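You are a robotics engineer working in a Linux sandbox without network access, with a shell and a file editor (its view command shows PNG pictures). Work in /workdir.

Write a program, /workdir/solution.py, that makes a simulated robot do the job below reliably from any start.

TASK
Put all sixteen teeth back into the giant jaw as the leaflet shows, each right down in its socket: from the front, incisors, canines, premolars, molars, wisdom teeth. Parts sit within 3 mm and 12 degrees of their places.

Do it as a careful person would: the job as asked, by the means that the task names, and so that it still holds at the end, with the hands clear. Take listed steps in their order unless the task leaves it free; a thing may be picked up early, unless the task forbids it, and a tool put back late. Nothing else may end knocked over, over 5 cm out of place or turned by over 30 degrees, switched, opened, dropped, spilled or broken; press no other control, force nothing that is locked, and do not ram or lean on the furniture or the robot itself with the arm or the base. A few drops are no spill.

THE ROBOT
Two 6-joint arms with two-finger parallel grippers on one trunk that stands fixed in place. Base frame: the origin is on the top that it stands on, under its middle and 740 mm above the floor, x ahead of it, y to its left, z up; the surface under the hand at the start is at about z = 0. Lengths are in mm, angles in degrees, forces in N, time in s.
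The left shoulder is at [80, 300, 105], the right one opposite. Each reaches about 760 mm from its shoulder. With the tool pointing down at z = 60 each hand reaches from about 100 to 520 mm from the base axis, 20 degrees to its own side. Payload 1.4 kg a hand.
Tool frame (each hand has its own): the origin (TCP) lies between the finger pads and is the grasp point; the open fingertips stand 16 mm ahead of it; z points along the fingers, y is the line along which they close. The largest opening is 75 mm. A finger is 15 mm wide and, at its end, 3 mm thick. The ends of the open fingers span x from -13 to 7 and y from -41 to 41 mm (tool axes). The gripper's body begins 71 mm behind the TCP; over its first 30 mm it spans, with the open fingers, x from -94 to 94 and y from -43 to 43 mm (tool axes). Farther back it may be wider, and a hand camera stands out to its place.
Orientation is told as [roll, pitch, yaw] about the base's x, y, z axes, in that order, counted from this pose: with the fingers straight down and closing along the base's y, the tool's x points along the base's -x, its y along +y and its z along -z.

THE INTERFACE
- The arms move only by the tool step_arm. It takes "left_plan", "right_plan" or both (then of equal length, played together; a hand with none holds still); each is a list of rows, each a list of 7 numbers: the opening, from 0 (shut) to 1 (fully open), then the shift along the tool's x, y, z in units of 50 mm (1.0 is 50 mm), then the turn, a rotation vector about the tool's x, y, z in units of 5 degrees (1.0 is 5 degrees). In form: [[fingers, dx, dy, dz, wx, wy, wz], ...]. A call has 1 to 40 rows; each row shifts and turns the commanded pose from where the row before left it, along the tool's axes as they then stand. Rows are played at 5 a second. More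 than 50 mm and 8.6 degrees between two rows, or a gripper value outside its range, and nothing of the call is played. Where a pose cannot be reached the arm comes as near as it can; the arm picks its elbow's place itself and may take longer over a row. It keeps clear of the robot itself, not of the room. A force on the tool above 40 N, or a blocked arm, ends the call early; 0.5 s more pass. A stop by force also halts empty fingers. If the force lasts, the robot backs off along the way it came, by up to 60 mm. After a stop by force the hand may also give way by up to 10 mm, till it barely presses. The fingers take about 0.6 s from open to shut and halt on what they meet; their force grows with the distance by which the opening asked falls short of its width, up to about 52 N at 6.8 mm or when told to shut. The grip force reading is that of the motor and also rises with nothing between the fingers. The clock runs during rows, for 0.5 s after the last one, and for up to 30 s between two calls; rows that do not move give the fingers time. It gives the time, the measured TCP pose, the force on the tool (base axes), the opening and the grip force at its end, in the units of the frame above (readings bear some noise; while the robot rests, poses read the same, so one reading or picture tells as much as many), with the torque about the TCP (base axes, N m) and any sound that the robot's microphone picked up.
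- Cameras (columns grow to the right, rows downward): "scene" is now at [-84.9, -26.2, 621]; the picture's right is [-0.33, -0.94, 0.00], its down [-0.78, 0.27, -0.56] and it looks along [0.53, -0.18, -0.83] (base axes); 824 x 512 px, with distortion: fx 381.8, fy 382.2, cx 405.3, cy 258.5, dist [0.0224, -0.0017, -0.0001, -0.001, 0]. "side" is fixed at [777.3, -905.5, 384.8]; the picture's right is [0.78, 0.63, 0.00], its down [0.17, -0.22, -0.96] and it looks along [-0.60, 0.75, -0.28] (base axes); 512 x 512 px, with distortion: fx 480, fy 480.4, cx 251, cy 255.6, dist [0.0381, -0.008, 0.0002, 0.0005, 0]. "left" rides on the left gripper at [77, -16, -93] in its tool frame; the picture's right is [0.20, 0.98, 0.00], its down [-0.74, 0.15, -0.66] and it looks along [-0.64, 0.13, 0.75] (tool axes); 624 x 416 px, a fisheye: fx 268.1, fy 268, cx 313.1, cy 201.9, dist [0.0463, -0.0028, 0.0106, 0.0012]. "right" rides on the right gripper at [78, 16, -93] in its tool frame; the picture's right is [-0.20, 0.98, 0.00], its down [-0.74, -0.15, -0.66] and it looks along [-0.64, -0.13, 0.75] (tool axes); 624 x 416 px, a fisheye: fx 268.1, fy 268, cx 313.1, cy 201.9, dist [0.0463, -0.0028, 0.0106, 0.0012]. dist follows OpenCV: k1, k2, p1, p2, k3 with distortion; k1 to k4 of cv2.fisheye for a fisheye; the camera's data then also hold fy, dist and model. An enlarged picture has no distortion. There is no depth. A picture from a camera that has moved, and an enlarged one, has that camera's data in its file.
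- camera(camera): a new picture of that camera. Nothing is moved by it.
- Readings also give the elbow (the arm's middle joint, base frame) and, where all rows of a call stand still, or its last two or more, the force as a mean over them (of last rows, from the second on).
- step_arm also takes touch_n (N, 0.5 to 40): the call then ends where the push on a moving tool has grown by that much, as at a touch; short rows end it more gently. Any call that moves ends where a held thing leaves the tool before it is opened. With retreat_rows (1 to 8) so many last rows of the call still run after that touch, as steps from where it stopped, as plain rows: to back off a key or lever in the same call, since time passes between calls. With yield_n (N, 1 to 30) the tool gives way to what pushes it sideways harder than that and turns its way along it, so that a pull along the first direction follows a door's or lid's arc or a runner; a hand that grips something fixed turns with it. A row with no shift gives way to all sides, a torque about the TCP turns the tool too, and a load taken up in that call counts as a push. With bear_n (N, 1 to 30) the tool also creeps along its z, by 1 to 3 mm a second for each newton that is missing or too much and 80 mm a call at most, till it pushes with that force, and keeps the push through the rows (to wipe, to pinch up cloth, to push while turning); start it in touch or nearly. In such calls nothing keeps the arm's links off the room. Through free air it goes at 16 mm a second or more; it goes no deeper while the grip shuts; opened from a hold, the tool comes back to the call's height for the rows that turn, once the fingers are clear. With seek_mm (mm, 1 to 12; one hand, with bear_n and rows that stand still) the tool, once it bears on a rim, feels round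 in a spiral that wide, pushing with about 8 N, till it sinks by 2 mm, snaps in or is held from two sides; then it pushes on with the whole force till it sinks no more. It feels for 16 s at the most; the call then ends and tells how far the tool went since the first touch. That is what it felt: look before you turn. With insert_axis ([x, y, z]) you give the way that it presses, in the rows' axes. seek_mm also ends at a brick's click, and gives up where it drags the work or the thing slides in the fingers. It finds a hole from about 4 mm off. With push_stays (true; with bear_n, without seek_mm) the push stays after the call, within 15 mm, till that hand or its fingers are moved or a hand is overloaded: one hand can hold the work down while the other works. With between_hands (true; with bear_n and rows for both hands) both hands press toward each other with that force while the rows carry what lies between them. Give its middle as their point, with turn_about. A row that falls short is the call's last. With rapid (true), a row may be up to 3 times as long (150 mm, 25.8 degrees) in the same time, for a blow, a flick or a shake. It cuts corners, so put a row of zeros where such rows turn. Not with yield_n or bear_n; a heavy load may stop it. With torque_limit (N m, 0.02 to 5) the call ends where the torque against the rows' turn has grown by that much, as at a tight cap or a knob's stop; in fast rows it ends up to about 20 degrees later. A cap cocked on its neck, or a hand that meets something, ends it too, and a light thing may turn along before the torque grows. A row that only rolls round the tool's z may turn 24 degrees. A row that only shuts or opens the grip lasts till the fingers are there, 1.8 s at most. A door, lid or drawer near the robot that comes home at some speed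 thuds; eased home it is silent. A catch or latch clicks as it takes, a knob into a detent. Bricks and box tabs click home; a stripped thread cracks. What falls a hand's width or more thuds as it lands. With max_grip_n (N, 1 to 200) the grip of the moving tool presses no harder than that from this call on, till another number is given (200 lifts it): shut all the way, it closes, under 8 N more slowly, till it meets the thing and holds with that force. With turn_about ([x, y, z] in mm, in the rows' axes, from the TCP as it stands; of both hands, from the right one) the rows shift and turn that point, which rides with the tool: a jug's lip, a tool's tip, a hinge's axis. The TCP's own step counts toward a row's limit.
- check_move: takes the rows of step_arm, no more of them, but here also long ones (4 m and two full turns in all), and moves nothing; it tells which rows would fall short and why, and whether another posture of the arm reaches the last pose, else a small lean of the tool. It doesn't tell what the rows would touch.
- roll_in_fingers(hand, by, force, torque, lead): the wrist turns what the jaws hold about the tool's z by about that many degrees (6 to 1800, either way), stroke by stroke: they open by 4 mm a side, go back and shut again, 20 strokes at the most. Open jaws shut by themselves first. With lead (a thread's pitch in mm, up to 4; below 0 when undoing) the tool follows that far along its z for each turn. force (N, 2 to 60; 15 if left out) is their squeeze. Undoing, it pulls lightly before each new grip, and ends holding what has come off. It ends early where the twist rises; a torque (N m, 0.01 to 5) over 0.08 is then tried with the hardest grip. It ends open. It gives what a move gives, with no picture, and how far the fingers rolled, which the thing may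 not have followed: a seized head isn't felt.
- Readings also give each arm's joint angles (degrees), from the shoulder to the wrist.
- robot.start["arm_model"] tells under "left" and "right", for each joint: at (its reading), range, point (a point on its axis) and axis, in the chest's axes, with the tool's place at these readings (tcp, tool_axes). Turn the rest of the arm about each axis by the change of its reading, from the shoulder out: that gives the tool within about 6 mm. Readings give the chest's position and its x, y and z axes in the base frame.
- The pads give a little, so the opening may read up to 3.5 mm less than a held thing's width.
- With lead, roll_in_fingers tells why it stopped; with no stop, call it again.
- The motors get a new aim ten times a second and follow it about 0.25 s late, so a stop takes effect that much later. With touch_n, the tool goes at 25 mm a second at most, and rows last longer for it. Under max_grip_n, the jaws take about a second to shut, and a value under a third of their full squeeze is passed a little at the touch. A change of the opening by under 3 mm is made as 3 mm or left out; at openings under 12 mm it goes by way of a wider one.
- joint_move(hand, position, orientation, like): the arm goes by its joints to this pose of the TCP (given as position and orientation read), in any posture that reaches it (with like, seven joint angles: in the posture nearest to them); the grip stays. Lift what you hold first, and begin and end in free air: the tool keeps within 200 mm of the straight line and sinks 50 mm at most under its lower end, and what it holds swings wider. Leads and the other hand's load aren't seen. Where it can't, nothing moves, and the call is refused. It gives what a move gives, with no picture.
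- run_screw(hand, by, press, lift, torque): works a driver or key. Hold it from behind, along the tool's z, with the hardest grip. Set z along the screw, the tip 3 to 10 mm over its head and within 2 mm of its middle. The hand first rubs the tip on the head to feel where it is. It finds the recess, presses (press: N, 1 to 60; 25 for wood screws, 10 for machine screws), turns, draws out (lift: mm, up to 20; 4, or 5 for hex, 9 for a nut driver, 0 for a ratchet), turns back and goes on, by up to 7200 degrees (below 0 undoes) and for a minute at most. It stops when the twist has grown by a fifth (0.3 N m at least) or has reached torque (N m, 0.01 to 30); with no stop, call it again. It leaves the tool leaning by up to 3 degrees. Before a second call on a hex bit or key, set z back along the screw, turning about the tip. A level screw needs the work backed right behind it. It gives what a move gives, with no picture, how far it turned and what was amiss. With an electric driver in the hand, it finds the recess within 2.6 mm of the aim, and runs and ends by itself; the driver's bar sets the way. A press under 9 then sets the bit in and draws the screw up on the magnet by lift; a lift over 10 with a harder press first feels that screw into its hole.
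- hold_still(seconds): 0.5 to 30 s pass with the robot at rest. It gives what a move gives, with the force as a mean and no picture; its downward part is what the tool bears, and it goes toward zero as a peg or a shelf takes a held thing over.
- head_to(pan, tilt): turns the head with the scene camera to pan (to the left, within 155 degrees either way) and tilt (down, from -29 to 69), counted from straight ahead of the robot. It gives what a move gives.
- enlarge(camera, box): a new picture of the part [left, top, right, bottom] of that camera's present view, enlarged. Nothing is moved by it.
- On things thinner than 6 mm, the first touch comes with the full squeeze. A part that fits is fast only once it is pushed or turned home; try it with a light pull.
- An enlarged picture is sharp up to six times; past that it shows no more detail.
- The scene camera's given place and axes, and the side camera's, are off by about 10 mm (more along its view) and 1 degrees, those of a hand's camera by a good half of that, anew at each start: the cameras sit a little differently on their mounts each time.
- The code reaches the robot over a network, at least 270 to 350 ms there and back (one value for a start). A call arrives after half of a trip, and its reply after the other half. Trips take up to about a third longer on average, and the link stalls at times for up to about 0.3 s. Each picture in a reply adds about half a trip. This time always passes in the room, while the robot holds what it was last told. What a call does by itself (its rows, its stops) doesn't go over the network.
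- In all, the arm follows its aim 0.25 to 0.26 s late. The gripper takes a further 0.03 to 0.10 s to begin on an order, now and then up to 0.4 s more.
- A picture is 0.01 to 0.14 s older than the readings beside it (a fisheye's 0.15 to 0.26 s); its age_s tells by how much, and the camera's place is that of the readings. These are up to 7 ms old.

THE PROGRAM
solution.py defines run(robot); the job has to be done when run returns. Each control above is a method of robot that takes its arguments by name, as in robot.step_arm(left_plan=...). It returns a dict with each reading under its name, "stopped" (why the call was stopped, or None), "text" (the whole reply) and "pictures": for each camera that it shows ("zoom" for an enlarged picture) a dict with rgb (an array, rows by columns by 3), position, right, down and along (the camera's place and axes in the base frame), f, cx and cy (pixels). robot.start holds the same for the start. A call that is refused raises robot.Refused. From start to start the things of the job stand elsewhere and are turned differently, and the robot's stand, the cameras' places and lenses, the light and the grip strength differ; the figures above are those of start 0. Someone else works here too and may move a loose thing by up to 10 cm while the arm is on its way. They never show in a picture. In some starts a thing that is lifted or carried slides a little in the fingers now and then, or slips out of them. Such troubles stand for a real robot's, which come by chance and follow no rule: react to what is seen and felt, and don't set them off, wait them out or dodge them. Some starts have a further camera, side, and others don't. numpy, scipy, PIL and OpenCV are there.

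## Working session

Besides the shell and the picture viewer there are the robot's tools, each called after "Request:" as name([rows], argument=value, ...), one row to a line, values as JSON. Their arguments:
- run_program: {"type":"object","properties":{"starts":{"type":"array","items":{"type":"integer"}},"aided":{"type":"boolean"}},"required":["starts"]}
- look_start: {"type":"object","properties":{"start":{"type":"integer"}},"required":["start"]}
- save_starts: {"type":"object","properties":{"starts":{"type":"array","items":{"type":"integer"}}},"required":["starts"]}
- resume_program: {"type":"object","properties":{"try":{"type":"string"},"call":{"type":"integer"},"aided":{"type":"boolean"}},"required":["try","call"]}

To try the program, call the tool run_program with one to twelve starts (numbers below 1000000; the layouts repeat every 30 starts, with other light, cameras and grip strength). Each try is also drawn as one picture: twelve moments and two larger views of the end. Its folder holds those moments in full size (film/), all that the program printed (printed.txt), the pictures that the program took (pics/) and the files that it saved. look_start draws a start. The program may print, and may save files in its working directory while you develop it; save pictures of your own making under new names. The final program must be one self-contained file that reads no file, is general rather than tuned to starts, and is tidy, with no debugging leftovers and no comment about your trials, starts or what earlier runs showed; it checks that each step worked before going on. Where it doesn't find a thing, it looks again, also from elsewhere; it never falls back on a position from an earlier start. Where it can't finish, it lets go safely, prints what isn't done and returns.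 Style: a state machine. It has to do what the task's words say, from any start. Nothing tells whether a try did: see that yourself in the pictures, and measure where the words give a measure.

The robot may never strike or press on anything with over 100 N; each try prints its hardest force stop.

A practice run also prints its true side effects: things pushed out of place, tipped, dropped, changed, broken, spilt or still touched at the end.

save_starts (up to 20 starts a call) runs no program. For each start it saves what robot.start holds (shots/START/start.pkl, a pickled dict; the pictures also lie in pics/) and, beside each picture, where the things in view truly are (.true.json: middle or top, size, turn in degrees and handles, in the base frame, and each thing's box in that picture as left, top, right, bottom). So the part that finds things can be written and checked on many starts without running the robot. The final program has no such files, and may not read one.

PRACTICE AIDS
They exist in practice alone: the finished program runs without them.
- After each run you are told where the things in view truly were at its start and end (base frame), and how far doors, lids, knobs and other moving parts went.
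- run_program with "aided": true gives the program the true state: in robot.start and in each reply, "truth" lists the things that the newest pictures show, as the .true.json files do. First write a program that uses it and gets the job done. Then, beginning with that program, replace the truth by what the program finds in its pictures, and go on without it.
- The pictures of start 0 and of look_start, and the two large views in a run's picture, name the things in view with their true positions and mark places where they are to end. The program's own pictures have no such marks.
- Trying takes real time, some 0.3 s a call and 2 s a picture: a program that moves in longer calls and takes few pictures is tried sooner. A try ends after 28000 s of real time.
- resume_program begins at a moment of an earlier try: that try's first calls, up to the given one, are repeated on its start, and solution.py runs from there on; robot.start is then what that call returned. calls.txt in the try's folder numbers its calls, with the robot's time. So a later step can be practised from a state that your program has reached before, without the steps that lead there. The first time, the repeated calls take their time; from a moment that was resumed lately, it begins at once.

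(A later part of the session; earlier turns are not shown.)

View /workdir/v/a.jpg

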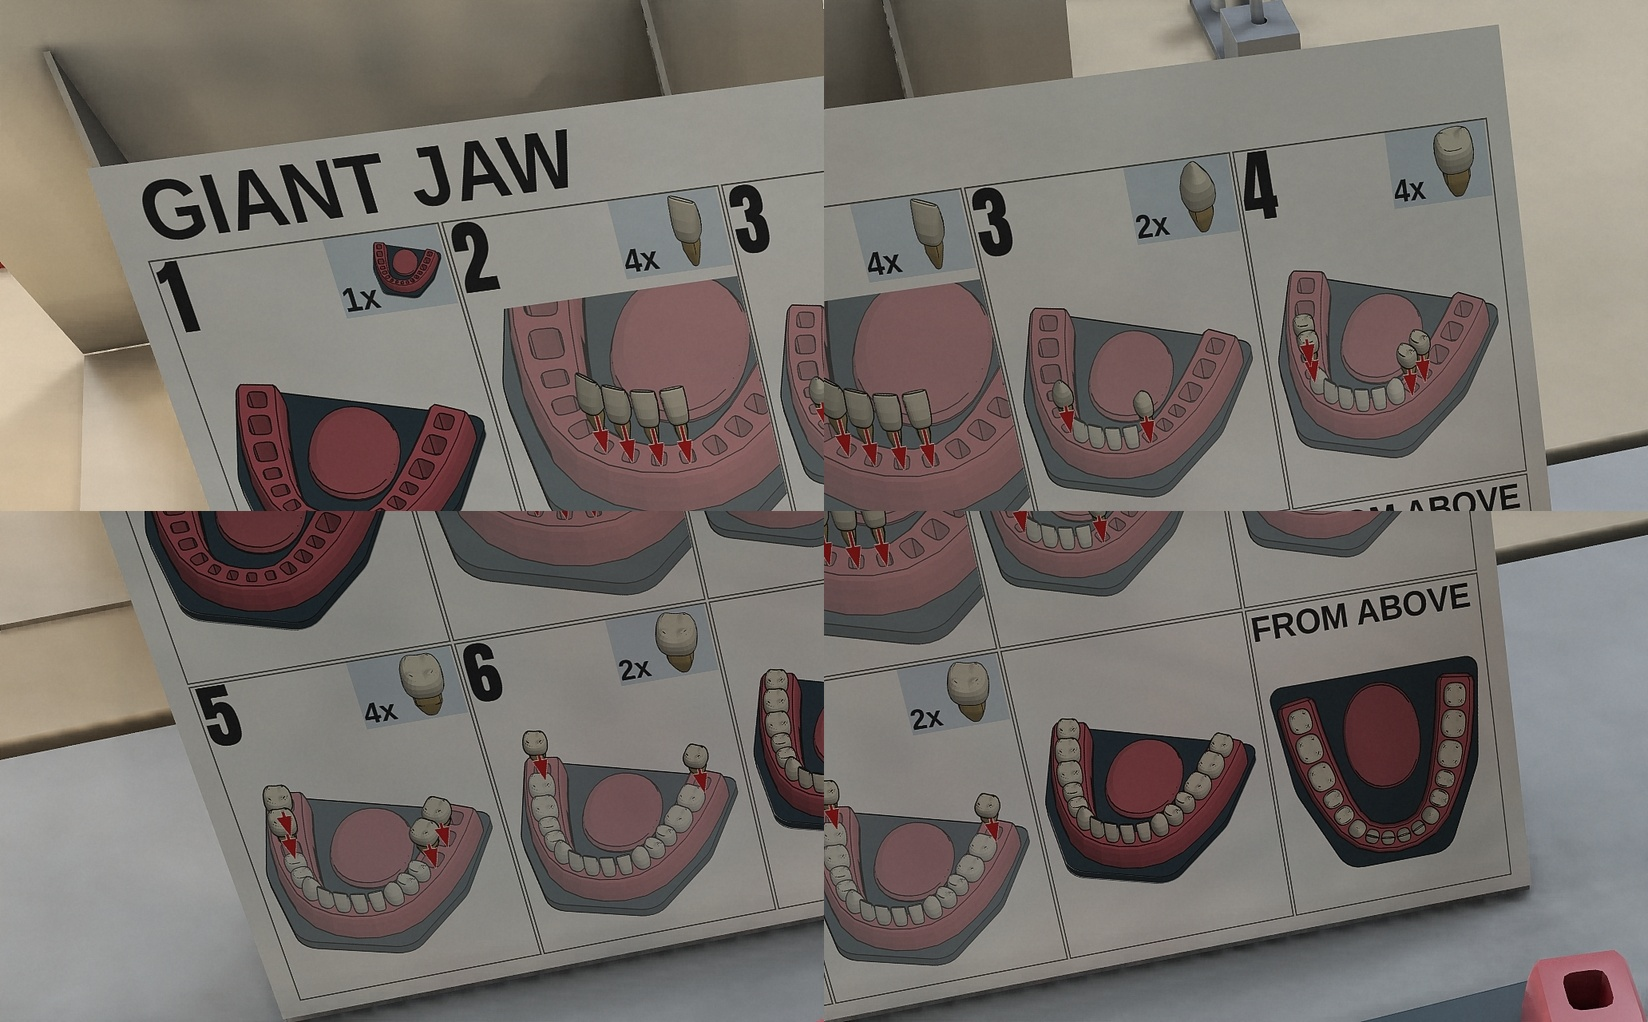

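View /workdir/v/b.jpg

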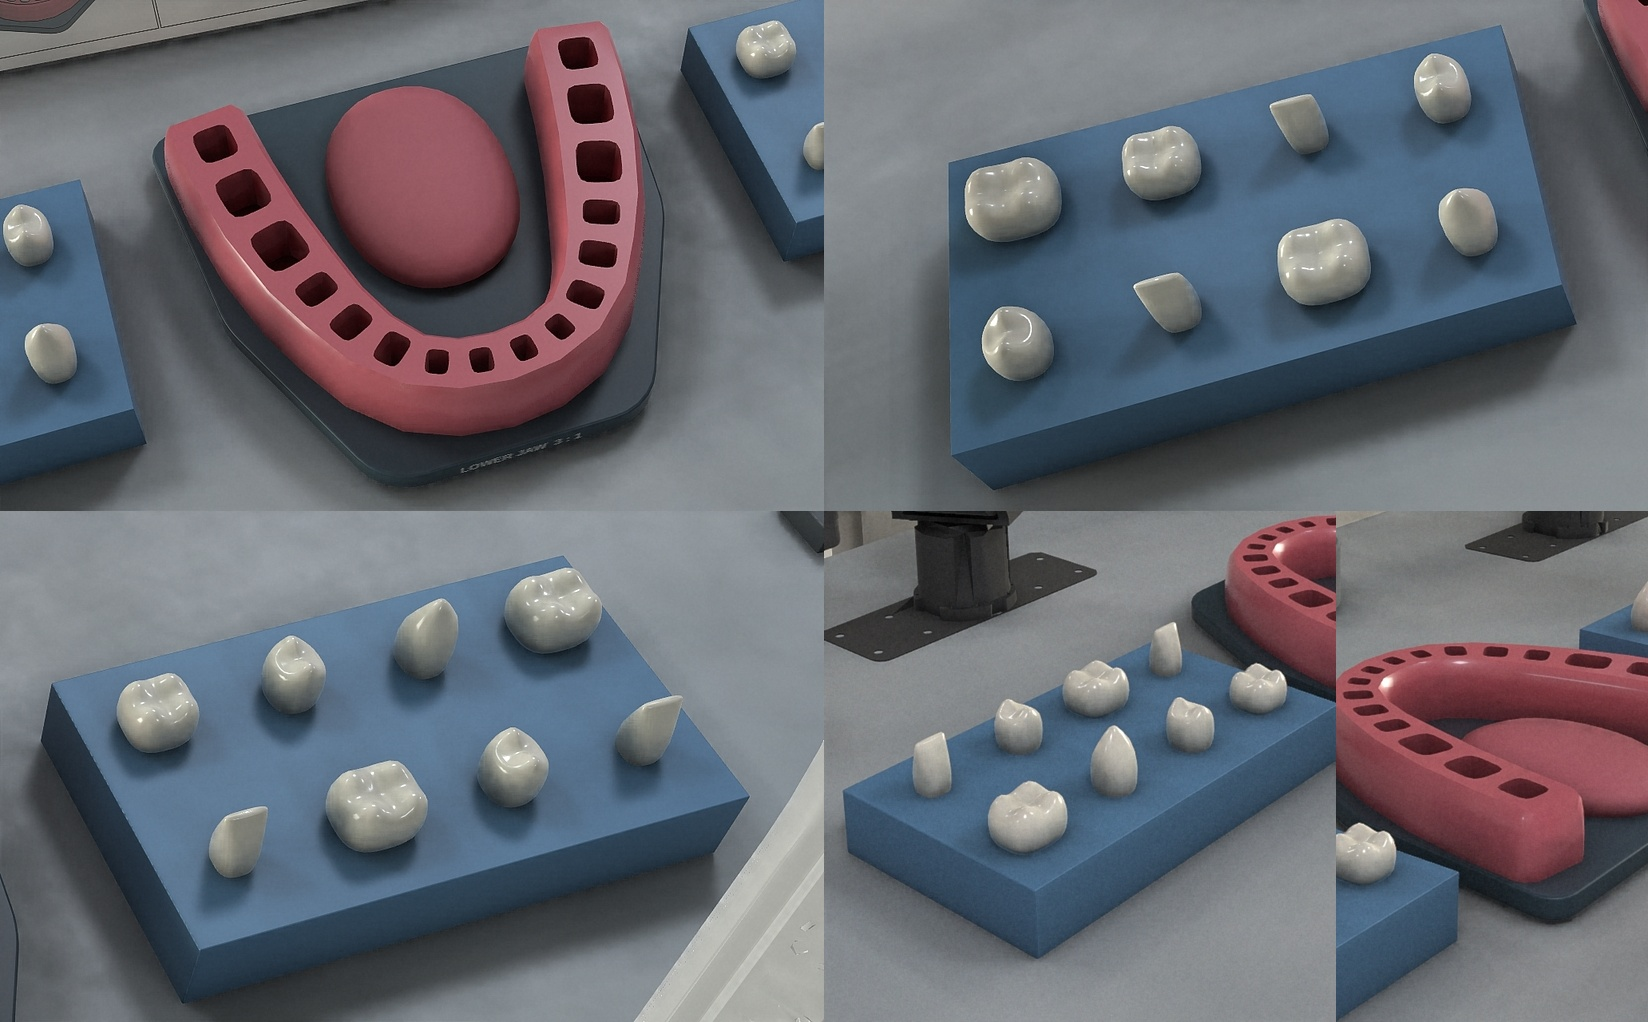

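```bash
mkdir -p /workdir/dev; cd /workdir/dev; cat > geo.py <<'EOF'
import numpy as np, cv2, json, pickle
from scipy.spatial.transform import Rotation as Rot
from scipy.optimize import least_squares
R0=np.diag([-1.,1,-1])
def rpy(o): return Rot.from_euler('xyz',o,degrees=True).as_matrix()@R0
def to_rpy(R): return Rot.from_matrix(R@R0).as_euler('xyz',degrees=True)
def rv(v): return cv2.Rodrigues(np.asarray(v,float))[0]
def vr(R): return Rot.from_matrix(R).as_rotvec()
def T(R,p):
    M=np.eye(4);M[:3,:3]=R;M[:3,3]=p;return M
def inv(M):
    return T(M[:3,:3].T,-M[:3,:3].T@M[:3,3])
def ap(M,P): return np.asarray(P,float)@M[:3,:3].T+M[:3,3]
def T6(v): return T(rv(v[3:6]),v[:3])
def v6(M): return np.r_[M[:3,3],vr(M[:3,:3])]
def campose(p):
    R=np.array([p['right'],p['down'],p['along']],float).T
    u,_,vt=np.linalg.svd(R)
    return T(u@vt,p['position'])
def proj_c(p,X):
    X=np.asarray(X,float)
    x,y=X[...,0]/X[...,2],X[...,1]/X[...,2]
    m=p.get('model');d=p.get('dist')
    if m=='fisheye':
        r=np.hypot(X[...,0],X[...,1])+1e-12;th=np.arctan2(r,X[...,2]);t2=th*th
        s=th*(1+t2*(d[0]+t2*(d[1]+t2*(d[2]+t2*d[3]))))/r
        x,y=X[...,0]*s,X[...,1]*s
    elif m=='radial':
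        r2=x*x+y*y;k=1+r2*(d[0]+r2*(d[1]+r2*d[4]))
        x,y=x*k+2*d[2]*x*y+d[3]*(r2+2*x*x),y*k+d[2]*(r2+2*y*y)+2*d[3]*x*y
    return np.stack([p['f']*x+p['cx'],p.get('fy',p['f'])*y+p['cy']],-1)
def proj(p,P,C=None):
    C=campose(p) if C is None else C
    return proj_c(p,ap(inv(C),P))
def ray_c(p,uv):
    uv=np.asarray(uv,float)
    x=(uv[...,0]-p['cx'])/p['f'];y=(uv[...,1]-p['cy'])/p.get('fy',p['f'])
    m=p.get('model');d=p.get('dist')
    if m=='fisheye':
        r=np.hypot(x,y)+1e-12;th=r.copy()
        for _ in range(12):
            t2=th*th;th=r/(1+t2*(d[0]+t2*(d[1]+t2*(d[2]+t2*d[3]))))
        return np.stack([x/r*np.sin(th),y/r*np.sin(th),np.cos(th)],-1)
    if m=='radial':
        x0,y0=x,y
        for _ in range(10):
            r2=x*x+y*y;k=1+r2*(d[0]+r2*(d[1]+r2*d[4]))
            x,y=(x0-2*d[2]*x*y-d[3]*(r2+2*x*x))/k,(y0-d[2]*(r2+2*y*y)-2*d[3]*x*y)/k
    v=np.stack([x,y,np.ones_like(x)],-1)
    return v/np.linalg.norm(v,axis=-1,keepdims=True)
def onplane(p,uv,z,C=None):
    C=campose(p) if C is None else C
    d=ray_c(p,uv)@C[:3,:3].T
    return C[:3,3]+d*((z-C[2,3])/d[...,2])[...,None]
class Chain:
    def __init__(s,m,chest=(0,0,105)):
        k=[i for i,a in enumerate(m['axis']) if np.any(a)]
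        s.k=k;s.at=np.array(m['at'])[k];s.rng=np.array(m['range'])[k]
        s.pt=np.array(m['point'])[k]+chest;s.ax=np.array(m['axis'])[k];s.ax/=np.linalg.norm(s.ax,axis=1)[:,None]
        u,_,vt=np.linalg.svd(np.array(m['tool_axes']).T)
        s.M=T(u@vt,np.array(m['tcp'])+chest)
    def fkj(s,q):
        M=np.eye(4);P=[];A=[]
        for a,p,d in zip(s.ax,s.pt,np.radians(q-s.at)):
            P.append(M[:3,:3]@p+M[:3,3]);A.append(M[:3,:3]@a)
            R=rv(a*d);M=M@T(R,p-R@p)
        M=M@s.M;P=np.array(P);A=np.array(A)
        return M,np.vstack([np.cross(A,M[:3,3]-P).T,A.T]),P
    def fk(s,q): return s.fkj(q)[0]
    def ik(s,G,q=None,n=40):
        if q is None:
            d=G[:3,3]-s.pt[0];az=np.degrees(np.arctan2(d[1],d[0]))
            yaw=np.degrees(np.arctan2(-G[0,1],G[1,1]))
            j7=(az-yaw+180)%360-180
            q=np.array([az*s.ax[0][2],25,80,70,90,j7*-s.ax[5][2]])
        q=np.clip(np.array(q,float),*s.rng.T)
        W=np.array([1,1,1,200,200,200.])
        for _ in range(n):
            M,J,_=s.fkj(q);e=np.r_[G[:3,3]-M[:3,3],vr(G[:3,:3]@M[:3,:3].T)]*W
            if np.linalg.norm(e)<.05:break
            J=J*W[:,None]
            dq=np.degrees(np.linalg.solve(J.T@J+25*np.eye(6),J.T@e))
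            q=np.clip(q+dq*min(1,20/np.abs(dq).max()),*s.rng.T)
        return q,np.linalg.norm(e)
EOF
cat > m1.py <<'EOF'
from geo import *
p=json.load(open('../runs/004_start0/pics/005_zoom.json'))
uv=np.array([[215,143],[243,191],[279,246],[316,289],[349,322],[391,348],[436,361],[481,359],[523,347],[560,326],[585,294],[597,254],[601,211],[599,161],[590,104],[578,52]])
for z in (45,):
    print(onplane(p,uv,z).round(1))
# jaw across starts: centroid and extent of dark holes in pink
for s in range(30):
    d=pickle.load(open(f'../shots/{s}/start.pkl','rb'));p=d['pictures']['scene']
    tr=json.load(open(f'../shots/{s}/pics/000_scene.true.json'))['things']
    P=np.array([[*t['centre'][:2],(t['foot_top_z'][1]+33)/2] for t in tr]);U=np.array([[(t['box'][0]+t['box'][2])/2,(t['box'][1]+t['box'][3])/2] for t in tr])
    C0=campose(p)
    r=least_squares(lambda v:np.r_[(proj(p,P,C0@T6(v))-U).ravel(),v[:3]/10,v[3:]/0.017],np.zeros(6),loss='soft_l1')
    C=C0@T6(r.x)
    X,Y=np.meshgrid(np.arange(200,460,1.),np.arange(-300,-20,1.),indexing='ij')
    m=proj(p,np.stack([X,Y,X*0+45],-1),C).astype(np.float32)
    im=cv2.remap(p['rgb'],m[...,0],m[...,1],1).astype(float)
    red=(im[...,0]>1.4*im[...,1])&(im[...,0]>60)
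    n,l,st,c=cv2.connectedComponentsWithStats((~red).astype(np.uint8),connectivity=4)
    k=[i for i in range(1,n) if 40<st[i,4]<700]
    c=c[k][:,::-1]+[200,-300]
    print(s,len(k),c.mean(0).round(1),c[c[:,1].argmax()].round(1),c[c[:,1].argmin()].round(1),c[:,0].min().round(1))
EOF
python3 m1.py
```

```text
[[ 383.1  -57.5   45. ]
 [ 350.5  -63.1   45. ]
 [ 314.3  -71.    45. ]
 [ 285.9  -80.7   45. ]
 [ 264.1  -89.8   45. ]
 [ 245.1 -103.5   45. ]
 [ 232.2 -120.2   45. ]
 [ 226.6 -139.3   45. ]
 [ 226.3 -158.9   45. ]
 [ 231.  -178.3   45. ]
 [ 243.1 -195.1   45. ]
 [ 261.6 -208.4   45. ]
 [ 283.6 -219.3   45. ]
 [ 311.4 -229.5   45. ]
 [ 345.8 -238.6   45. ]
 [ 379.5 -245.5   45. ]]
0 16 [ 286.3 -160. ] [380.7 -65.3] [ 381.4 -254.3] 226.0
1 14 [ 293.3 -159.5] [377.9 -67.5] [ 381.3 -254.4] 225.8
2 15 [ 289.9 -157.6] [380.2 -65.4] [ 381.4 -254.3] 226.2
3 9 [ 313.2 -153.7] [377.3 -65.6] [ 381.9 -254.2] 242.8
4 9 [ 320.9 -149.9] [381.1 -66.5] [ 380.6 -255.7] 262.4
5 16 [ 285.5 -160.7] [380.4 -66.9] [ 380.5 -255.2] 225.3Traceback (most recent call last):
  File "/workdir/dev/m1.py", line 10, in <module>
    P=np.array([[*t['centre'][:2],(t['foot_top_z'][1]+33)/2] for t in tr]);U=np.array([[(t['box'][0]+t['box'][2])/2,(t['box'][1]+t['box'][3])/2] for t in tr])
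                                                                                         ~^^^^^^^
KeyError: 'box'
```

```bash
cd /workdir/dev; sed -i "s|\['things'\]$|['things']; tr=[t for t in tr if 'box' in t]|" m1.py; python3 m1.py | tail -24
cat > m2.py <<'EOF'
from geo import *
d=pickle.load(open('../shots/0/start.pkl','rb'))
ch={h:Chain(d['arm_model'][h]) for h in ('left','right')}
def pose(p,yaw,lean):
    return T(rv([0,0,np.radians(yaw)])@rv([0,np.radians(lean),0])@R0,p)
def feas(h,p,yaw):
    out=[]
    for lean in range(-40,41,5):
        ok=True
        for z in (0,45):
            q,e=ch[h].ik(pose(np.add(p,[0,0,z]),yaw,lean))
            ok&=e<1 and q[2]>15
        out.append('#' if ok else ('|' if lean==0 else '.'))
    return ''.join(out)
for x in (287,353):
  for y in (196,140,84,28,-348,-404,-460,-516):
    print((x,y),*[f'{h[0]}{yaw:+d} '+feas(h,[x,y,48],yaw) for h in ch for yaw in (90,-90)],sep='   ')
S=[(226,9.7,7),(231.5,29,23),(244,46,47),(263,59.5,61),(285,69.5,68),(313,79,74),(347,87.5,78),(381,94.5,80)]
for sg in (1,-1):
  for x,y,a in S:
    print((x,-160+sg*y),*[f'{h[0]}{yaw:+d} '+feas(h,[x,-160+sg*y,62],yaw-sg*a) for h in ch for yaw in (90,-90)],sep='   ')
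EOF
python3 m2.py
```

```text
6 16 [ 285.2 -160.4] [379.4 -66.7] [ 380.8 -254.2] 225.1
7 15 [ 288.9 -159.2] [379.7 -67. ] [ 380.1 -254.6] 225.2
8 16 [ 285.9 -160.4] [379.6 -66.1] [ 380.1 -253.9] 226.1
9 14 [ 294.3 -157.2] [380.  -66.4] [ 381.7 -253.4] 226.2
10 15 [ 290.1 -160.1] [380.5 -66.6] [ 381.2 -254.2] 226.1
11 16 [ 286.5 -160.5] [381.3 -66.6] [ 381.8 -254.8] 226.5
12 16 [ 286.1 -160.3] [380.7 -66.5] [ 381.1 -254.4] 225.9
13 16 [ 285.8 -160.3] [379.9 -66. ] [ 380.4 -254.3] 225.9
14 15 [ 282.4 -155. ] [380.6 -66.3] [ 381.4 -254.6] 226.4
15 16 [ 286.4 -161. ] [380.5 -66.4] [ 381.3 -255.4] 226.3
16 17 [ 287.2 -154.3] [301.2 -65.2] [ 381.2 -254.3] 226.5
17 13 [ 297.9 -158.5] [377.4 -67.6] [ 380.7 -253.9] 230.9
18 16 [ 285.4 -160.7] [378.1 -67. ] [ 380.9 -254.8] 225.6
19 13 [ 301.2 -150.3] [376.9 -65.2] [ 381.4 -253.3] 226.3
20 16 [ 286.  -159.3] [380.5 -65.2] [ 381.7 -253.9] 225.8
21 14 [ 293.4 -159.3] [378.9 -67.9] [ 380.1 -255.5] 225.9
22 15 [ 294.1 -155. ] [380. -66.] [ 381.1 -253.8] 231.7
23 15 [ 290.2 -159.4] [380.7 -65.3] [ 381.6 -254.5] 225.9
24 14 [ 300.4 -165. ] [379.8 -66.2] [ 315.2 -255.3] 230.9
25 15 [ 289.5 -158.4] [379.8 -66.5] [ 381.  -253.1] 226.3
26 15 [ 289.6 -159. ] [380.7 -66.5] [ 380.8 -255.1] 225.7
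27 16 [ 285.8 -161.7] [380.8 -67.1] [ 380.8 -255. ] 225.1
28 6 [ 325.7 -184.8] [343.4 -71.8] [ 380.5 -253.7] 263.2
29 16 [ 286.3 -161.4] [380.3 -66.8] [ 381.2 -254.3] 226.2
(287, 196)   l+90 .....############   l-90 #################   r+90 ###.....|........   r-90 ........|........
(287, 140)   l+90 ........#########   l-90 ###############..   r+90 ######..|........   r-90 ........|........
(287, 84)   l+90 ........|....####   l-90 #############....   r+90 ########|........   r-90 ........|........
(287, 28)   l+90 ........|........   l-90 ###########......   r+90 #########........   r-90 ........|........
(287, -348)   l+90 ........|........   l-90 ........|........   r+90 ..###############   r-90 #################
(287, -404)   l+90 ........|........   l-90 ........|........   r+90 .....############   r-90 #################
(287, -460)   l+90 ........|........   l-90 ........|........   r+90 ........#########   r-90 ###############..
(287, -516)   l+90 ........|........   l-90 ........|........   r+90 ........|....####   r-90 #############....
(353, 196)   l+90 ...##############   l-90 ################.   r+90 ##......|........   r-90 ........|........
(353, 140)   l+90 ......###########   l-90 ##############...   r+90 ####....|........   r-90 ........|........
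(353, 84)   l+90 ........|.#######   l-90 ############.....   r+90 ######..|........   r-90 ........|........
(353, 28)   l+90 ........|........   l-90 ##########.......   r+90 ########|........   r-90 ........|........
(353, -348)   l+90 ........|........   l-90 ........|........   r+90 .################   r-90 #################
(353, -404)   l+90 ........|........   l-90 ........|........   r+90 ...##############   r-90 ################.
(353, -460)   l+90 ........|........   l-90 ........|........   r+90 ......###########   r-90 ##############...
(353, -516)   l+90 ........|........   l-90 ........|........   r+90 ........|.#######   r-90 ############.....
(226, -150.3)   l+90 ........|........   l-90 ######..|........   r+90 ##############...   r-90 ........|...#####
(231.5, -131)   l+90 ........|........   l-90 #######.|........   r+90 #############....   r-90 ........|........
(244, -114)   l+90 ........#########   l-90 #######.|........   r+90 ############.....   r-90 ........|........
(263, -100.5)   l+90 ........#####....   l-90 ........|........   r+90 ############.....   r-90 ........|........
(285, -90.5)   l+90 #######.|........   l-90 ........#########   r+90 ###########......   r-90 ........|........
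(313, -81)   l+90 ######..|........   l-90 ........#########   r+90 ###########......   r-90 ........|........
(347, -72.5)   l+90 ######..|........   l-90 ........|########   r+90 ##########.......   r-90 ........|........
(381, -65.5)   l+90 #####...|........   l-90 ........|########   r+90 #########........   r-90 ........|........
(226, -169.7)   l+90 ........|........   l-90 #####...|........   r+90 ################.   r-90 ......###########
(231.5, -189)   l+90 ........|........   l-90 ####....|........   r+90 #################   r-90 ..###############
(244, -206)   l+90 ........|........   l-90 ###.....|........   r+90 ....#############   r-90 #################
(263, -219.5)   l+90 ........|........   l-90 ##......|........   r+90 ........|########   r-90 ###############..
(285, -229.5)   l+90 ........|........   l-90 ........|........   r+90 ........|....####   r-90 #############....
(313, -239)   l+90 ........|........   l-90 ........|........   r+90 ........|........   r-90 #############....
(347, -247.5)   l+90 ........|........   l-90 ........|........   r+90 ........|........   r-90 ############.....
(381, -254.5)   l+90 ........|........   l-90 ........|........   r+90 ........|........   r-90 ###########......
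```

```bash
cd /workdir/dev; cat > m3.py <<'EOF'
from geo import *
np.set_printoptions(suppress=True,precision=1,linewidth=150)
d=pickle.load(open('../shots/0/start.pkl','rb'))
ch={h:Chain(d['arm_model'][h]) for h in ('left','right')}
def pose(p,yaw,lean):
    return T(rv([0,0,np.radians(yaw)])@rv([0,np.radians(lean),0])@R0,p)
for h,p,yaw,lean in [('left',[285,-90.5,62],-158,0),('left',[285,-90.5,107],-158,0),('left',[381,-65.5,62],-170,5),('left',[381,-65.5,62],-170,15),('right',[287,84,48],90,0),('right',[287,84,93],90,0),('right',[381,-65,107],10,0)]:
    q,e=ch[h].ik(pose(p,yaw,lean),n=200)
    print(h,p,yaw,lean,q,e,ch[h].fk(q)[:3,3])
for z in (40,60,80,100,120,140,160,180):
    ok=[r for r in range(100,520,5) if ch['right'].ik(pose([60+r,-300,z],0,0),n=100)[1]<.5]
    print(z,ok[:1],ok[-1:])
EOF
python3 m3.py
```

```text
left [285, -90.5, 62] -158 0 [ 65.6  41.4  62.6  76.   90.  -92.4] 0.00311245276188406 [285.  -90.5  62. ]
left [285, -90.5, 107] -158 0 [ 65.6  42.7  50.   87.3  90.  -92.4] 0.03222624853879821 [285.  -90.5 107. ]
left [381, -65.5, 62] -170 5 [  54.9   44.1   58.9   74.9   94.5 -115.1] 0.008070306275292202 [381.  -65.5  62. ]
left [381, -65.5, 62] -170 15 [  58.1   39.9   69.    65.4  103.9 -112.6] 0.004000567854575346 [381.  -65.5  62. ]
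right [287, 84, 48] 90 0 [ 62.1  54.1  43.2  82.7  90.  -27.9] 0.0036123530383344723 [287.  84.  48.]
right [287, 84, 93] 90 0 [ 62.1  66.6   6.7  88.   90.  -28. ] 69.81707355609399 [321.8 149.7  97.9]
right [381, -65, 107] 10 0 [33.7 39.7 55.2 85.2 90.  23.7] 0.004001004185167888 [381. -65. 107.]
40 [100] [455]
60 [100] [440]
80 [100] [430]
100 [100] [410]
120 [100] [390]
140 [100] [360]
160 [125] [320]
180 [210] [235]
```

```bash
cd /workdir/dev; cat > rig.py <<'EOF'
from geo import *
import time
np.set_printoptions(suppress=True,precision=2,linewidth=170)
def pose(p,yaw,lean=0):
    return T(rv([0,0,np.radians(yaw)])@rv([0,np.radians(lean),0])@R0,p)
class Rig:
    def __init__(s,robot):
        s.r=robot;s.last=robot.start;s.log=[('start',{},robot.start)]
        s.cmd={h:s.read(h) for h in ('left','right')};s.grip={h:1. for h in s.cmd}
    def call(s,name,**k):
        r=getattr(s.r,name)(**k);s.log.append((name,k,r,{h:s.cmd[h].copy() for h in s.cmd}))
        if 'left_position' in r: s.last=r
        return r
    def read(s,h): return T(rpy(s.last[h+'_orientation']),s.last[h+'_position'])
    def rows(s,h,G,step=25,turn=7,n=None):
        A=s.cmd[h];w=vr(A[:3,:3].T@G[:3,:3]);d=G[:3,3]-A[:3,3]
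        n=n or max(1,int(np.ceil(max(np.linalg.norm(d)/step,np.degrees(np.linalg.norm(w))/turn))))
        out=[]
        for i in range(n):
            R=A[:3,:3]@rv(w*i/n)
            out.append([s.grip[h],*(R.T@d/n/50),*(np.degrees(w)/n/5)])
        s.cmd[h]=G.copy()
        return [[float(x) for x in r] for r in out]
    def go(s,h,G,step=25,turn=7,n=None,wait=0,tag='',**k):
        rows=s.rows(h,G,step,turn,n)+[[float(s.grip[h]),0,0,0,0,0,0]]*wait
        for i in range(0,len(rows),40):
            r=s.call('step_arm',**{h+'_plan':rows[i:i+40]},**k)
        s.show(h,tag)
        return r
    def show(s,h,tag=''):
        r=s.last;M=s.read(h);G=s.cmd[h]
        print(len(s.log)-1,tag,'t',r['time_s'],'pos',M[:3,3],'err',M[:3,3]-G[:3,3],np.degrees(vr(M[:3,:3]@G[:3,:3].T)),'F',r[h+'_wrist_force'],'w',r[h+'_grip_width'],r[h+'_grasp_force'],r['stopped'] or '')
    def pic(s,c): return s.call('camera',camera=c)['pictures'][c]
    def zoom(s,c,box): return s.call('enlarge',camera=c,box=[int(b) for b in box])['pictures']['zoom']
    def save(s): pickle.dump(s.log,open('log.pkl','wb'))
EOF
cd ..; cat > solution.py <<'EOF'
import sys; sys.path.insert(0,'/workdir/dev')
from rig import *
def run(robot):
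    g=Rig(robot);h='right'
    try:
        for i in range(3): g.go(h,g.cmd[h],tag='zero')
        g.go(h,pose([287,-404,125],-90),tag='over rack')
        for i in range(2): g.go(h,g.cmd[h],tag='zero')
        g.pic(h)
        for ax in range(3):
            for d in (1,1,1,1,1,-1,-1,-1,-1,-1,-1,-1):
                G=g.cmd[h].copy();G[ax,3]+=d;g.go(h,G,tag=f'ax{ax} {d}')
        g.go(h,pose([287,-404,85],-90),wait=2);g.pic(h);g.zoom(h,[200,80,420,260])
        g.grip[h]=0.6;g.go(h,g.cmd[h],wait=2);g.pic(h)
        g.grip[h]=0.3;g.go(h,g.cmd[h],wait=2);g.pic(h)
        g.grip[h]=0.;g.go(h,g.cmd[h],wait=2);g.pic(h);g.zoom(h,[200,80,420,260])
        g.pic('side');g.zoom('side',[100,180,300,400])
        g.grip[h]=0.6
        g.go(h,pose([287,-404,125],-90))
        g.go(h,pose([287,-230,125],-25),wait=2);g.pic(h);g.pic('scene');g.pic('side')
        g.go(h,pose([287,-230,105],-25,-15),wait=2);g.pic(h)
        g.go(h,pose([230,-150,105],83,-15),wait=2);g.pic(h);g.pic('scene');g.pic('side')
        g.go(h,pose([347,-72,105],12,-15),wait=2);g.pic(h);g.pic('scene');g.pic('side')
        g.go(h,pose([287,84,105],90,-15),wait=2);g.pic(h);g.pic('scene');g.pic('side')
        print(g.last['text'])
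    finally: g.save()
EOF
```

```text
(no output)
```

Request:
run_program(starts=[0])

```text
start 0: the program ran to its end; ended at 82 s after 74 calls; force stops 0; side effects: none; picture: runs/005_start0/film.png
truly, at the start (base frame, mm): premolar tooth middle [287.0, 196.0, 32.0], turned -90.0 degrees; incisor tooth middle [287.0, 140.0, 34.0], turned -90.0 degrees; molar tooth middle [287.0, 84.0, 31.0], turned -90.0 degrees; canine tooth middle [287.0, 28.0, 37.0], turned -90.0 degrees; molar tooth middle [353.0, 196.0, 31.0], turned -90.0 degrees; wisdom tooth middle [353.0, 140.0, 30.0], turned -90.0 degrees; incisor tooth middle [353.0, 84.0, 34.0], turned -90.0 degrees; premolar tooth middle [353.0, 28.0, 32.0], turned -90.0 degrees; incisor tooth middle [287.0, -348.0, 34.0], turned -90.0 degrees; molar tooth middle [287.0, -404.0, 31.0], turned -90.0 degrees; premolar tooth middle [287.0, -460.0, 32.0], turned -90.0 degrees; incisor tooth middle [287.0, -516.0, 34.0], turned -90.0 degrees; wisdom tooth middle [353.0, -348.0, 30.0], turned -90.0 degrees; premolar tooth middle [353.0, -404.0, 32.0], turned -90.0 degrees; canine tooth middle [353.0, -460.0, 37.0], turned -90.0 degrees; molar tooth middle [353.0, -516.0, 31.0], turned -90.0 degrees
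truly, at the end (base frame, mm): premolar tooth middle [287.0, 196.0, 32.0], turned -90.0 degrees; incisor tooth middle [287.0, 140.0, 34.0], turned -90.0 degrees; molar tooth middle [287.0, 84.0, 31.0], turned -90.0 degrees; canine tooth middle [287.0, 28.0, 37.0], turned -90.0 degrees; molar tooth middle [353.0, 196.0, 31.0], turned -90.0 degrees; wisdom tooth middle [353.0, 140.0, 30.0], turned -90.0 degrees; incisor tooth middle [353.0, 84.0, 34.0], turned -90.0 degrees; premolar tooth middle [353.0, 28.0, 32.0], turned -90.0 degrees; incisor tooth middle [287.0, -348.0, 34.0], turned -90.0 degrees; molar tooth middle [287.0, -404.0, 31.0], turned -90.0 degrees; premolar tooth middle [287.0, -460.0, 32.0], turned -90.0 degrees; incisor tooth middle [287.0, -516.0, 34.0], turned -90.0 degrees; wisdom tooth middle [353.0, -348.0, 30.0], turned -90.0 degrees; premolar tooth middle [353.0, -404.0, 32.0], turned -90.0 degrees; canine tooth middle [353.0, -460.0, 37.0], turned -90.0 degrees; molar tooth middle [353.0, -516.0, 31.0], turned -90.0 degrees
 -1 t 42.4 pos [ 285.5 -405.7  128.4] err [0.5 0.3 1.4] [-0.2 -0.1  0. ] F [-0.1, 1.2, 1.0] w 75.0 0.0 
40 ax2 -1 t 43.4 pos [ 284.6 -405.5  127.4] err [-0.4  0.5  1.4] [-0.1  0.1  0.1] F [0.7, -0.5, 0.3] w 75.0 0.0 
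41 ax2 -1 t 44.5 pos [ 284.7 -405.   126.1] err [-0.3  1.   1.1] [-0.1  0.1  0.1] F [-1.5, 1.2, -0.5] w 75.0 0.0 
42 ax2 -1 t 45.5 pos [ 285.1 -404.8  125.2] err [0.1 1.2 1.2] [-0.1  0.1  0.2] F [1.1, -0.4, 0.0] w 75.0 0.0 
43 ax2 -1 t 46.6 pos [ 284.6 -405.   124.5] err [-0.4  1.   1.5] [-0.1  0.1  0.1] F [0.8, -0.5, 1.1] w 75.0 0.2 
44  t 48.2 pos [ 286.5 -404.9   87.9] err [-0.5 -0.9  2.9] [-0.2 -0.1  0.1] F [-0.7, -0.1, 0.5] w 75.0 0.1 
47  t 51.3 pos [ 286.  -404.9   86.4] err [-1.  -0.9  1.4] [-0.2 -0.1  0.1] F [0.3, -0.6, -0.1] w 45.0 0.0 
49  t 53.4 pos [ 286.2 -404.5   86.3] err [-0.8 -0.5  1.3] [-0.2 -0.1  0.1] F [-0.9, 0.1, 0.2] w 23.0 0.1 
51  t 55.5 pos [ 286.2 -404.6   86.3] err [-0.8 -0.6  1.3] [-0.2 -0.1  0.1] F [-0.3, 0.1, 0.0] w 0.0 40.0 
56  t 59.2 pos [ 286.8 -404.4  123.1] err [-0.2 -0.4 -1.9] [-0.1 -0.   0. ] F [-0.1, 0.5, -0.9] w 45.3 0.0 
57  t 62.4 pos [ 284.7 -230.2  123.6] err [-2.3 -0.2 -1.4] [ 0.27 -0.13 -0.3 ] F [-2.0, -0.2, -1.2] w 45.3 0.2 
61  t 65.7 pos [ 286.9 -229.6  104.7] err [-0.1  0.4 -0.3] [-0.01  0.44  0.25] F [-0.1, -0.8, 0.4] w 45.3 0.0 
63  t 70.6 pos [ 230.  -149.9  103.9] err [ 0.   0.1 -1.1] [-0.05 -0.38 -0.5 ] F [-0.9, -0.4, -1.0] w 45.3 0.1 
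67  t 75.6 pos [345.4 -71.6 104.7] err [-1.6  0.4 -0.3] [ 0.21 -0.06  0.55] F [-1.0, 0.0, -0.3] w 45.3 0.1 
71  t 80.7 pos [287.6  83.  105.6] err [ 0.6 -1.   0.6] [ 0.1  -0.29 -0.38] F [-0.5, -2.2, -0.8] w 45.3 0.1 
time_s: 80.7
left_position: [398.0, 296.3, 112.6]
left_orientation: [-0.3, 1.0, 0.0]
left_wrist_force: [-0.1, 0.7, 0.2]
left_mean force: [-0.03, -0.14, -0.11]
left_moment: [-0.01, 0.01, -0.02]
left_grip_width: 75.0
left_grasp_force: 0.0
left_joint angles: [0.4, 25.6, 0.0, 76.2, 79.3, 89.7, 0.5]
left_elbow: [194.0, 299.2, 343.0]
right_position: [287.6, 83.0, 105.6]
right_orientation: [-0.3, -15.1, 89.7]
right_wrist_force: [-0.5, -2.2, -0.8]
right_mean force: [-1.25, -2.3, -0.98]
right_moment: [0.03, -0.01, -0.01]
right_grip_width: 45.3
right_grasp_force: 0.1
right_joint angles: [59.3, 36.6, 0.0, 59.6, 70.5, 82.7, -29.5]
right_elbow: [151.0, -146.9, 317.0]
right joints allow a turn about the tool's z of: [150.0, -90.0]
chest position: [-0.1, 0.1, 105.0]
chest axes: [[1.0, 0.0, 0.0], [0.0, 1.0, 0.0], [0.0, 0.0, 1.0]]
head pan, tilt: [-19.3, 55.9]
```

```bash
cd /workdir; head -42 runs/005_start0/printed.txt | cut -c1-130; ls runs/005_start0/pics/*.png | xargs -n1 basename | tr '\n' ' '
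cat > dev/sheet.py <<'EOF'
import sys,cv2,numpy as np,glob
def sheet(ims,out,cols=3,w=624,h=416,labels=None):
    a=[]
    for i,im in enumerate(ims):
        s=min(w/im.shape[1],h/im.shape[0]);im=cv2.resize(im,None,fx=s,fy=s,interpolation=cv2.INTER_AREA if s<1 else cv2.INTER_CUBIC)
        c=np.zeros((h,w,3),np.uint8);c[:im.shape[0],:im.shape[1]]=im[:h,:w]
        if labels: cv2.putText(c,str(labels[i]),(5,18),0,0.55,(0,255,255),2)
        a.append(c)
    while len(a)%cols:a.append(a[0]*0)
    cv2.imwrite(out,np.vstack([np.hstack(a[i:i+cols]) for i in range(0,len(a),cols)]))
if __name__=='__main__':
    run=glob.glob(f'/workdir/runs/{sys.argv[1]}*')[0]
    fs=[f for k in sys.argv[3:] for f in sorted(glob.glob(f'{run}/pics/{k}*.png'))]
    c=int(sys.argv[2]);w=1600//c
    sheet([cv2.imread(f) for f in fs],'/workdir/v/a.jpg',c,w,w*2//3,[f.split('/')[-1][:-4] for f in fs])
EOF
python3 dev/sheet.py 005 3 001_ 002_ 003_ 005_ 006_ 007_ 008_ 009_ 010_
```

```text
1 zero t 0.9 pos [ 200.3 -625.8  118.1] err [-0.1 -0.1  0. ] [-0.1  0.  -0. ] F [-1.3, 0.3, -0.1] w 75.0 0.1 
2 zero t 2.0 pos [ 200.3 -625.8  118.1] err [-0.1 -0.1  0. ] [-0.1  0.  -0. ] F [-0.6, 0.4, -0.7] w 75.0 0.2 
3 zero t 3.0 pos [ 200.3 -625.8  118.1] err [-0.1 -0.1  0. ] [-0.1  0.  -0. ] F [0.7, -0.6, -0.1] w 75.0 0.1 
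4 over rack t 6.4 pos [ 286.4 -404.9  124.3] err [-0.6 -0.9 -0.7] [-0.1  0.3  0.1] F [-0.5, -0.9, -0.3] w 75.0 0.1 
5 zero t 7.5 pos [ 286.7 -405.1  124.3] err [-0.3 -1.1 -0.7] [-0.1  0.1  0.1] F [0.5, -1.3, 0.4] w 75.0 0.0 
6 zero t 8.5 pos [ 286.7 -405.1  124.3] err [-0.3 -1.1 -0.7] [-0.1  0.1  0.1] F [0.7, -0.4, 0.6] w 75.0 0.1 
8 ax0 1 t 10.0 pos [ 286.7 -405.   124.3] err [-1.3 -1.  -0.7] [-0.1  0.1  0.2] F [0.5, -0.6, 0.9] w 75.0 0.0 
9 ax0 1 t 11.1 pos [ 288.  -404.   124.4] err [-1.   0.  -0.6] [-0.1  0.1  0.2] F [1.0, -0.6, 0.6] w 75.0 0.1 
10 ax0 1 t 12.1 pos [ 288.3 -403.5  124.4] err [-1.7  0.5 -0.6] [-0.1  0.1  0.1] F [-0.5, 0.8, 0.2] w 75.0 0.2 
11 ax0 1 t 13.2 pos [ 288.7 -403.8  124. ] err [-2.3  0.2 -1. ] [-0.1  0.1  0.1] F [-0.4, 0.0, 0.5] w 75.0 0.0 
12 ax0 1 t 14.2 pos [ 289.9 -403.4  123.7] err [-2.1  0.6 -1.3] [-0.   0.2  0.1] F [-1.6, 0.7, -0.8] w 75.0 0.0 
13 ax0 -1 t 15.3 pos [ 289.7 -403.5  123.9] err [-1.3  0.5 -1.1] [-0.   0.2  0.1] F [-1.0, 0.2, -0.2] w 75.0 0.0 
14 ax0 -1 t 16.3 pos [ 289.6 -403.7  124. ] err [-0.4  0.3 -1. ] [-0.   0.2  0.1] F [0.1, -0.7, -0.4] w 75.0 0.0 
15 ax0 -1 t 17.3 pos [ 289.1 -404.6  124.1] err [ 0.1 -0.6 -0.9] [-0.   0.2  0. ] F [0.4, 0.0, 0.5] w 75.0 0.1 
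16 ax0 -1 t 18.4 pos [ 289.3 -404.4  124.1] err [ 1.3 -0.4 -0.9] [-0.   0.2  0. ] F [1.2, -0.1, -0.6] w 75.0 0.0 
17 ax0 -1 t 19.4 pos [ 288.  -404.   124.1] err [ 1.   0.  -0.9] [-0.1  0.1 -0. ] F [1.3, -0.3, 1.1] w 75.0 0.0 
18 ax0 -1 t 20.4 pos [ 287.9 -403.8  124.1] err [ 1.9  0.2 -0.9] [-0.   0.2  0. ] F [0.1, -0.7, 0.4] w 75.0 0.1 
19 ax0 -1 t 21.5 pos [ 286.7 -403.6  123.9] err [ 1.7  0.4 -1.1] [-0.1  0.1 -0. ] F [0.9, -1.5, 0.9] w 75.0 0.1 
20 ax1 1 t 22.5 pos [ 285.8 -403.2  124.6] err [ 0.8 -0.2 -0.4] [-0.1  0.1 -0. ] F [0.8, -0.2, 0.5] w 75.0 0.0 
21 ax1 1 t 23.5 pos [ 285.8 -402.2  124.4] err [ 0.8 -0.2 -0.6] [-0.1  0.1  0.1] F [0.2, 0.4, 1.2] w 75.0 0.1 
22 ax1 1 t 24.6 pos [ 285.7 -402.1  125.3] err [ 0.7 -1.1  0.3] [-0.2 -0.   0.2] F [0.2, -1.1, -0.1] w 75.0 0.0 
23 ax1 1 t 25.8 pos [ 284.9 -401.4  123.8] err [-0.1 -1.4 -1.2] [-0.1  0.1 -0. ] F [2.0, 0.0, 1.5] w 75.0 0.1 
24 ax1 1 t 26.8 pos [ 285.6 -399.8  124. ] err [ 0.6 -0.8 -1. ] [-0.   0.2  0.1] F [1.1, -0.5, 0.1] w 75.0 0.2 
25 ax1 -1 t 27.8 pos [ 285.5 -400.3  123.9] err [ 0.5 -0.3 -1.1] [-0.   0.2  0. ] F [1.0, -0.5, 0.6] w 75.0 0.0 
26 ax1 -1 t 28.9 pos [ 285.1 -401.1  124. ] err [ 0.1 -0.1 -1. ] [-0.   0.2  0. ] F [-0.5, -0.5, 0.2] w 75.0 0.1 
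27 ax1 -1 t 29.9 pos [ 284.9 -401.3  124. ] err [-0.1  0.7 -1. ] [-0.   0.2  0. ] F [-0.1, 0.3, 0.3] w 75.0 0.1 
28 ax1 -1 t 30.9 pos [ 284.8 -402.5  124.3] err [-0.2  0.5 -0.7] [-0.1  0.1 -0. ] F [-0.6, 0.4, -1.3] w 75.0 0.1 
29 ax1 -1 t 32.0 pos [ 284.9 -402.5  124.2] err [-0.1  1.5 -0.8] [-0.1  0.1 -0. ] F [-1.1, 1.0, 0.1] w 75.0 0.2 
30 ax1 -1 t 33.0 pos [ 284.4 -403.2  124.2] err [-0.6  1.8 -0.8] [-0.1  0.1 -0. ] F [-0.3, -0.5, -0.5] w 75.0 0.1 
31 ax1 -1 t 34.0 pos [ 285.7 -404.8  124.8] err [ 0.7  1.2 -0.2] [-0.1 -0.   0. ] F [-1.6, -0.4, -0.1] w 75.0 0.1 
32 ax2 1 t 35.1 pos [ 285.7 -404.8  125.3] err [ 0.7  1.2 -0.7] [-0.2 -0.   0. ] F [-0.1, 0.9, 0.0] w 75.0 0.1 
33 ax2 1 t 36.1 pos [ 285.3 -404.4  125.7] err [ 0.3  1.6 -1.3] [-0.1  0.1 -0. ] F [0.4, 0.4, -0.4] w 75.0 0.0 
34 ax2 1 t 37.1 pos [ 285.5 -405.   126.9] err [ 0.5  1.  -1.1] [-0.2 -0.   0. ] F [-0.5, 0.8, -0.8] w 75.0 0.1 
35 ax2 1 t 38.2 pos [ 286.  -405.2  128.2] err [ 1.   0.8 -0.8] [-0.2 -0.1  0. ] F [-0.5, 0.3, -1.3] w 75.0 0.1 
36 ax2 1 t 39.2 pos [ 285.7 -405.3  128.8] err [ 0.7  0.7 -1.2] [-0.2 -0.1  0. ] F [0.2, 0.4, -0.6] w 75.0 0.0 
37 ax2 -1 t 40.3 pos [ 285.5 -405.4  128.9] err [ 0.5  0.6 -0.1] [-0.2 -0.1  0. ] F [-0.3, 0.3, -0.1] w 75.0 0.1 
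38 ax2 -1 t 41.3 pos [ 285.8 -405.4  128.8] err [0.8 0.6 0.8] [-0.2 -0.1  0.1] F [-0.1, -0.4, 0.0] w 75.0 0.0 
39 ax2 -1 t 42.4 pos [ 285.5 -405.7  128.4] err [0.5 0.3 1.4] [-0.2 -0.1  0. ] F [-0.1, 1.2, 1.0] w 75.0 0.0 
40 ax2 -1 t 43.4 pos [ 284.6 -405.5  127.4] err [-0.4  0.5  1.4] [-0.1  0.1  0.1] F [0.7, -0.5, 0.3] w 75.0 0.0 
41 ax2 -1 t 44.5 pos [ 284.7 -405.   126.1] err [-0.3  1.   1.1] [-0.1  0.1  0.1] F [-1.5, 1.2, -0.5] w 75.0 0.0 
42 ax2 -1 t 45.5 pos [ 285.1 -404.8  125.2] err [0.1 1.2 1.2] [-0.1  0.1  0.2] F [1.1, -0.4, 0.0] w 75.0 0.0 
43 ax2 -1 t 46.6 pos [ 284.6 -405.   124.5] err [-0.4  1.   1.5] [-0.1  0.1  0.1] F [0.8, -0.5, 1.1] w 75.0 0.2 
000_left.png 000_right.png 000_scene.png 000_side.png 008_right.png 053_right.png 055_zoom.png 057_right.png 059_right.png 062_right.png 063_zoom.png 064_side.png 065_zoom.png 069_right.png 070_scene.png 071_side.png 073_right.png 076_right.png 077_scene.png 078_side.png 080_right.png 081_scene.png 082_side.png 084_right.png 085_scene.png 086_side.png 
```

View /workdir/v/a.jpg

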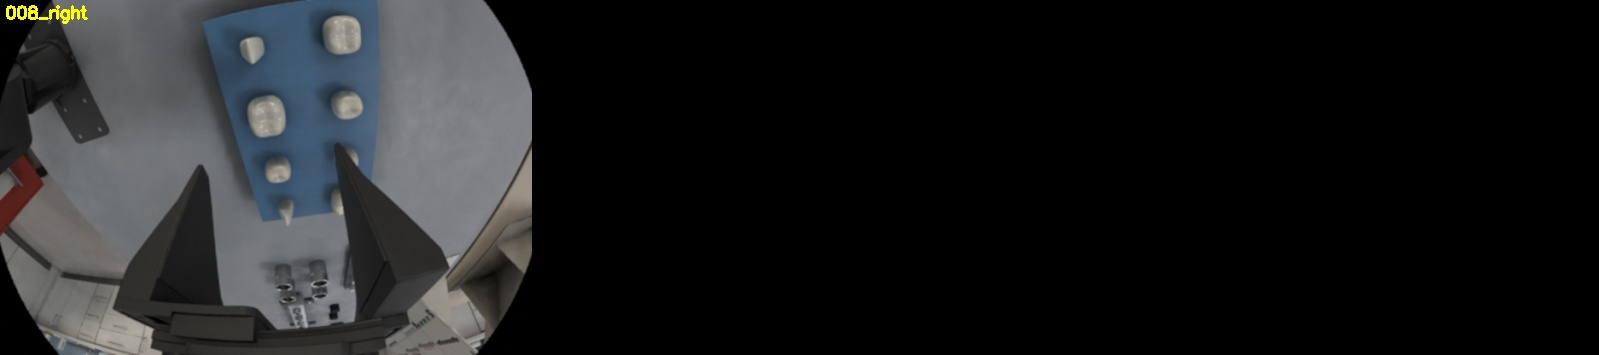

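```bash
cd /workdir; python3 dev/sheet.py 005 3 053 055 062 063 065 069 070 073 076 077 078 080 081 084 085
```

```text
(no output)
```

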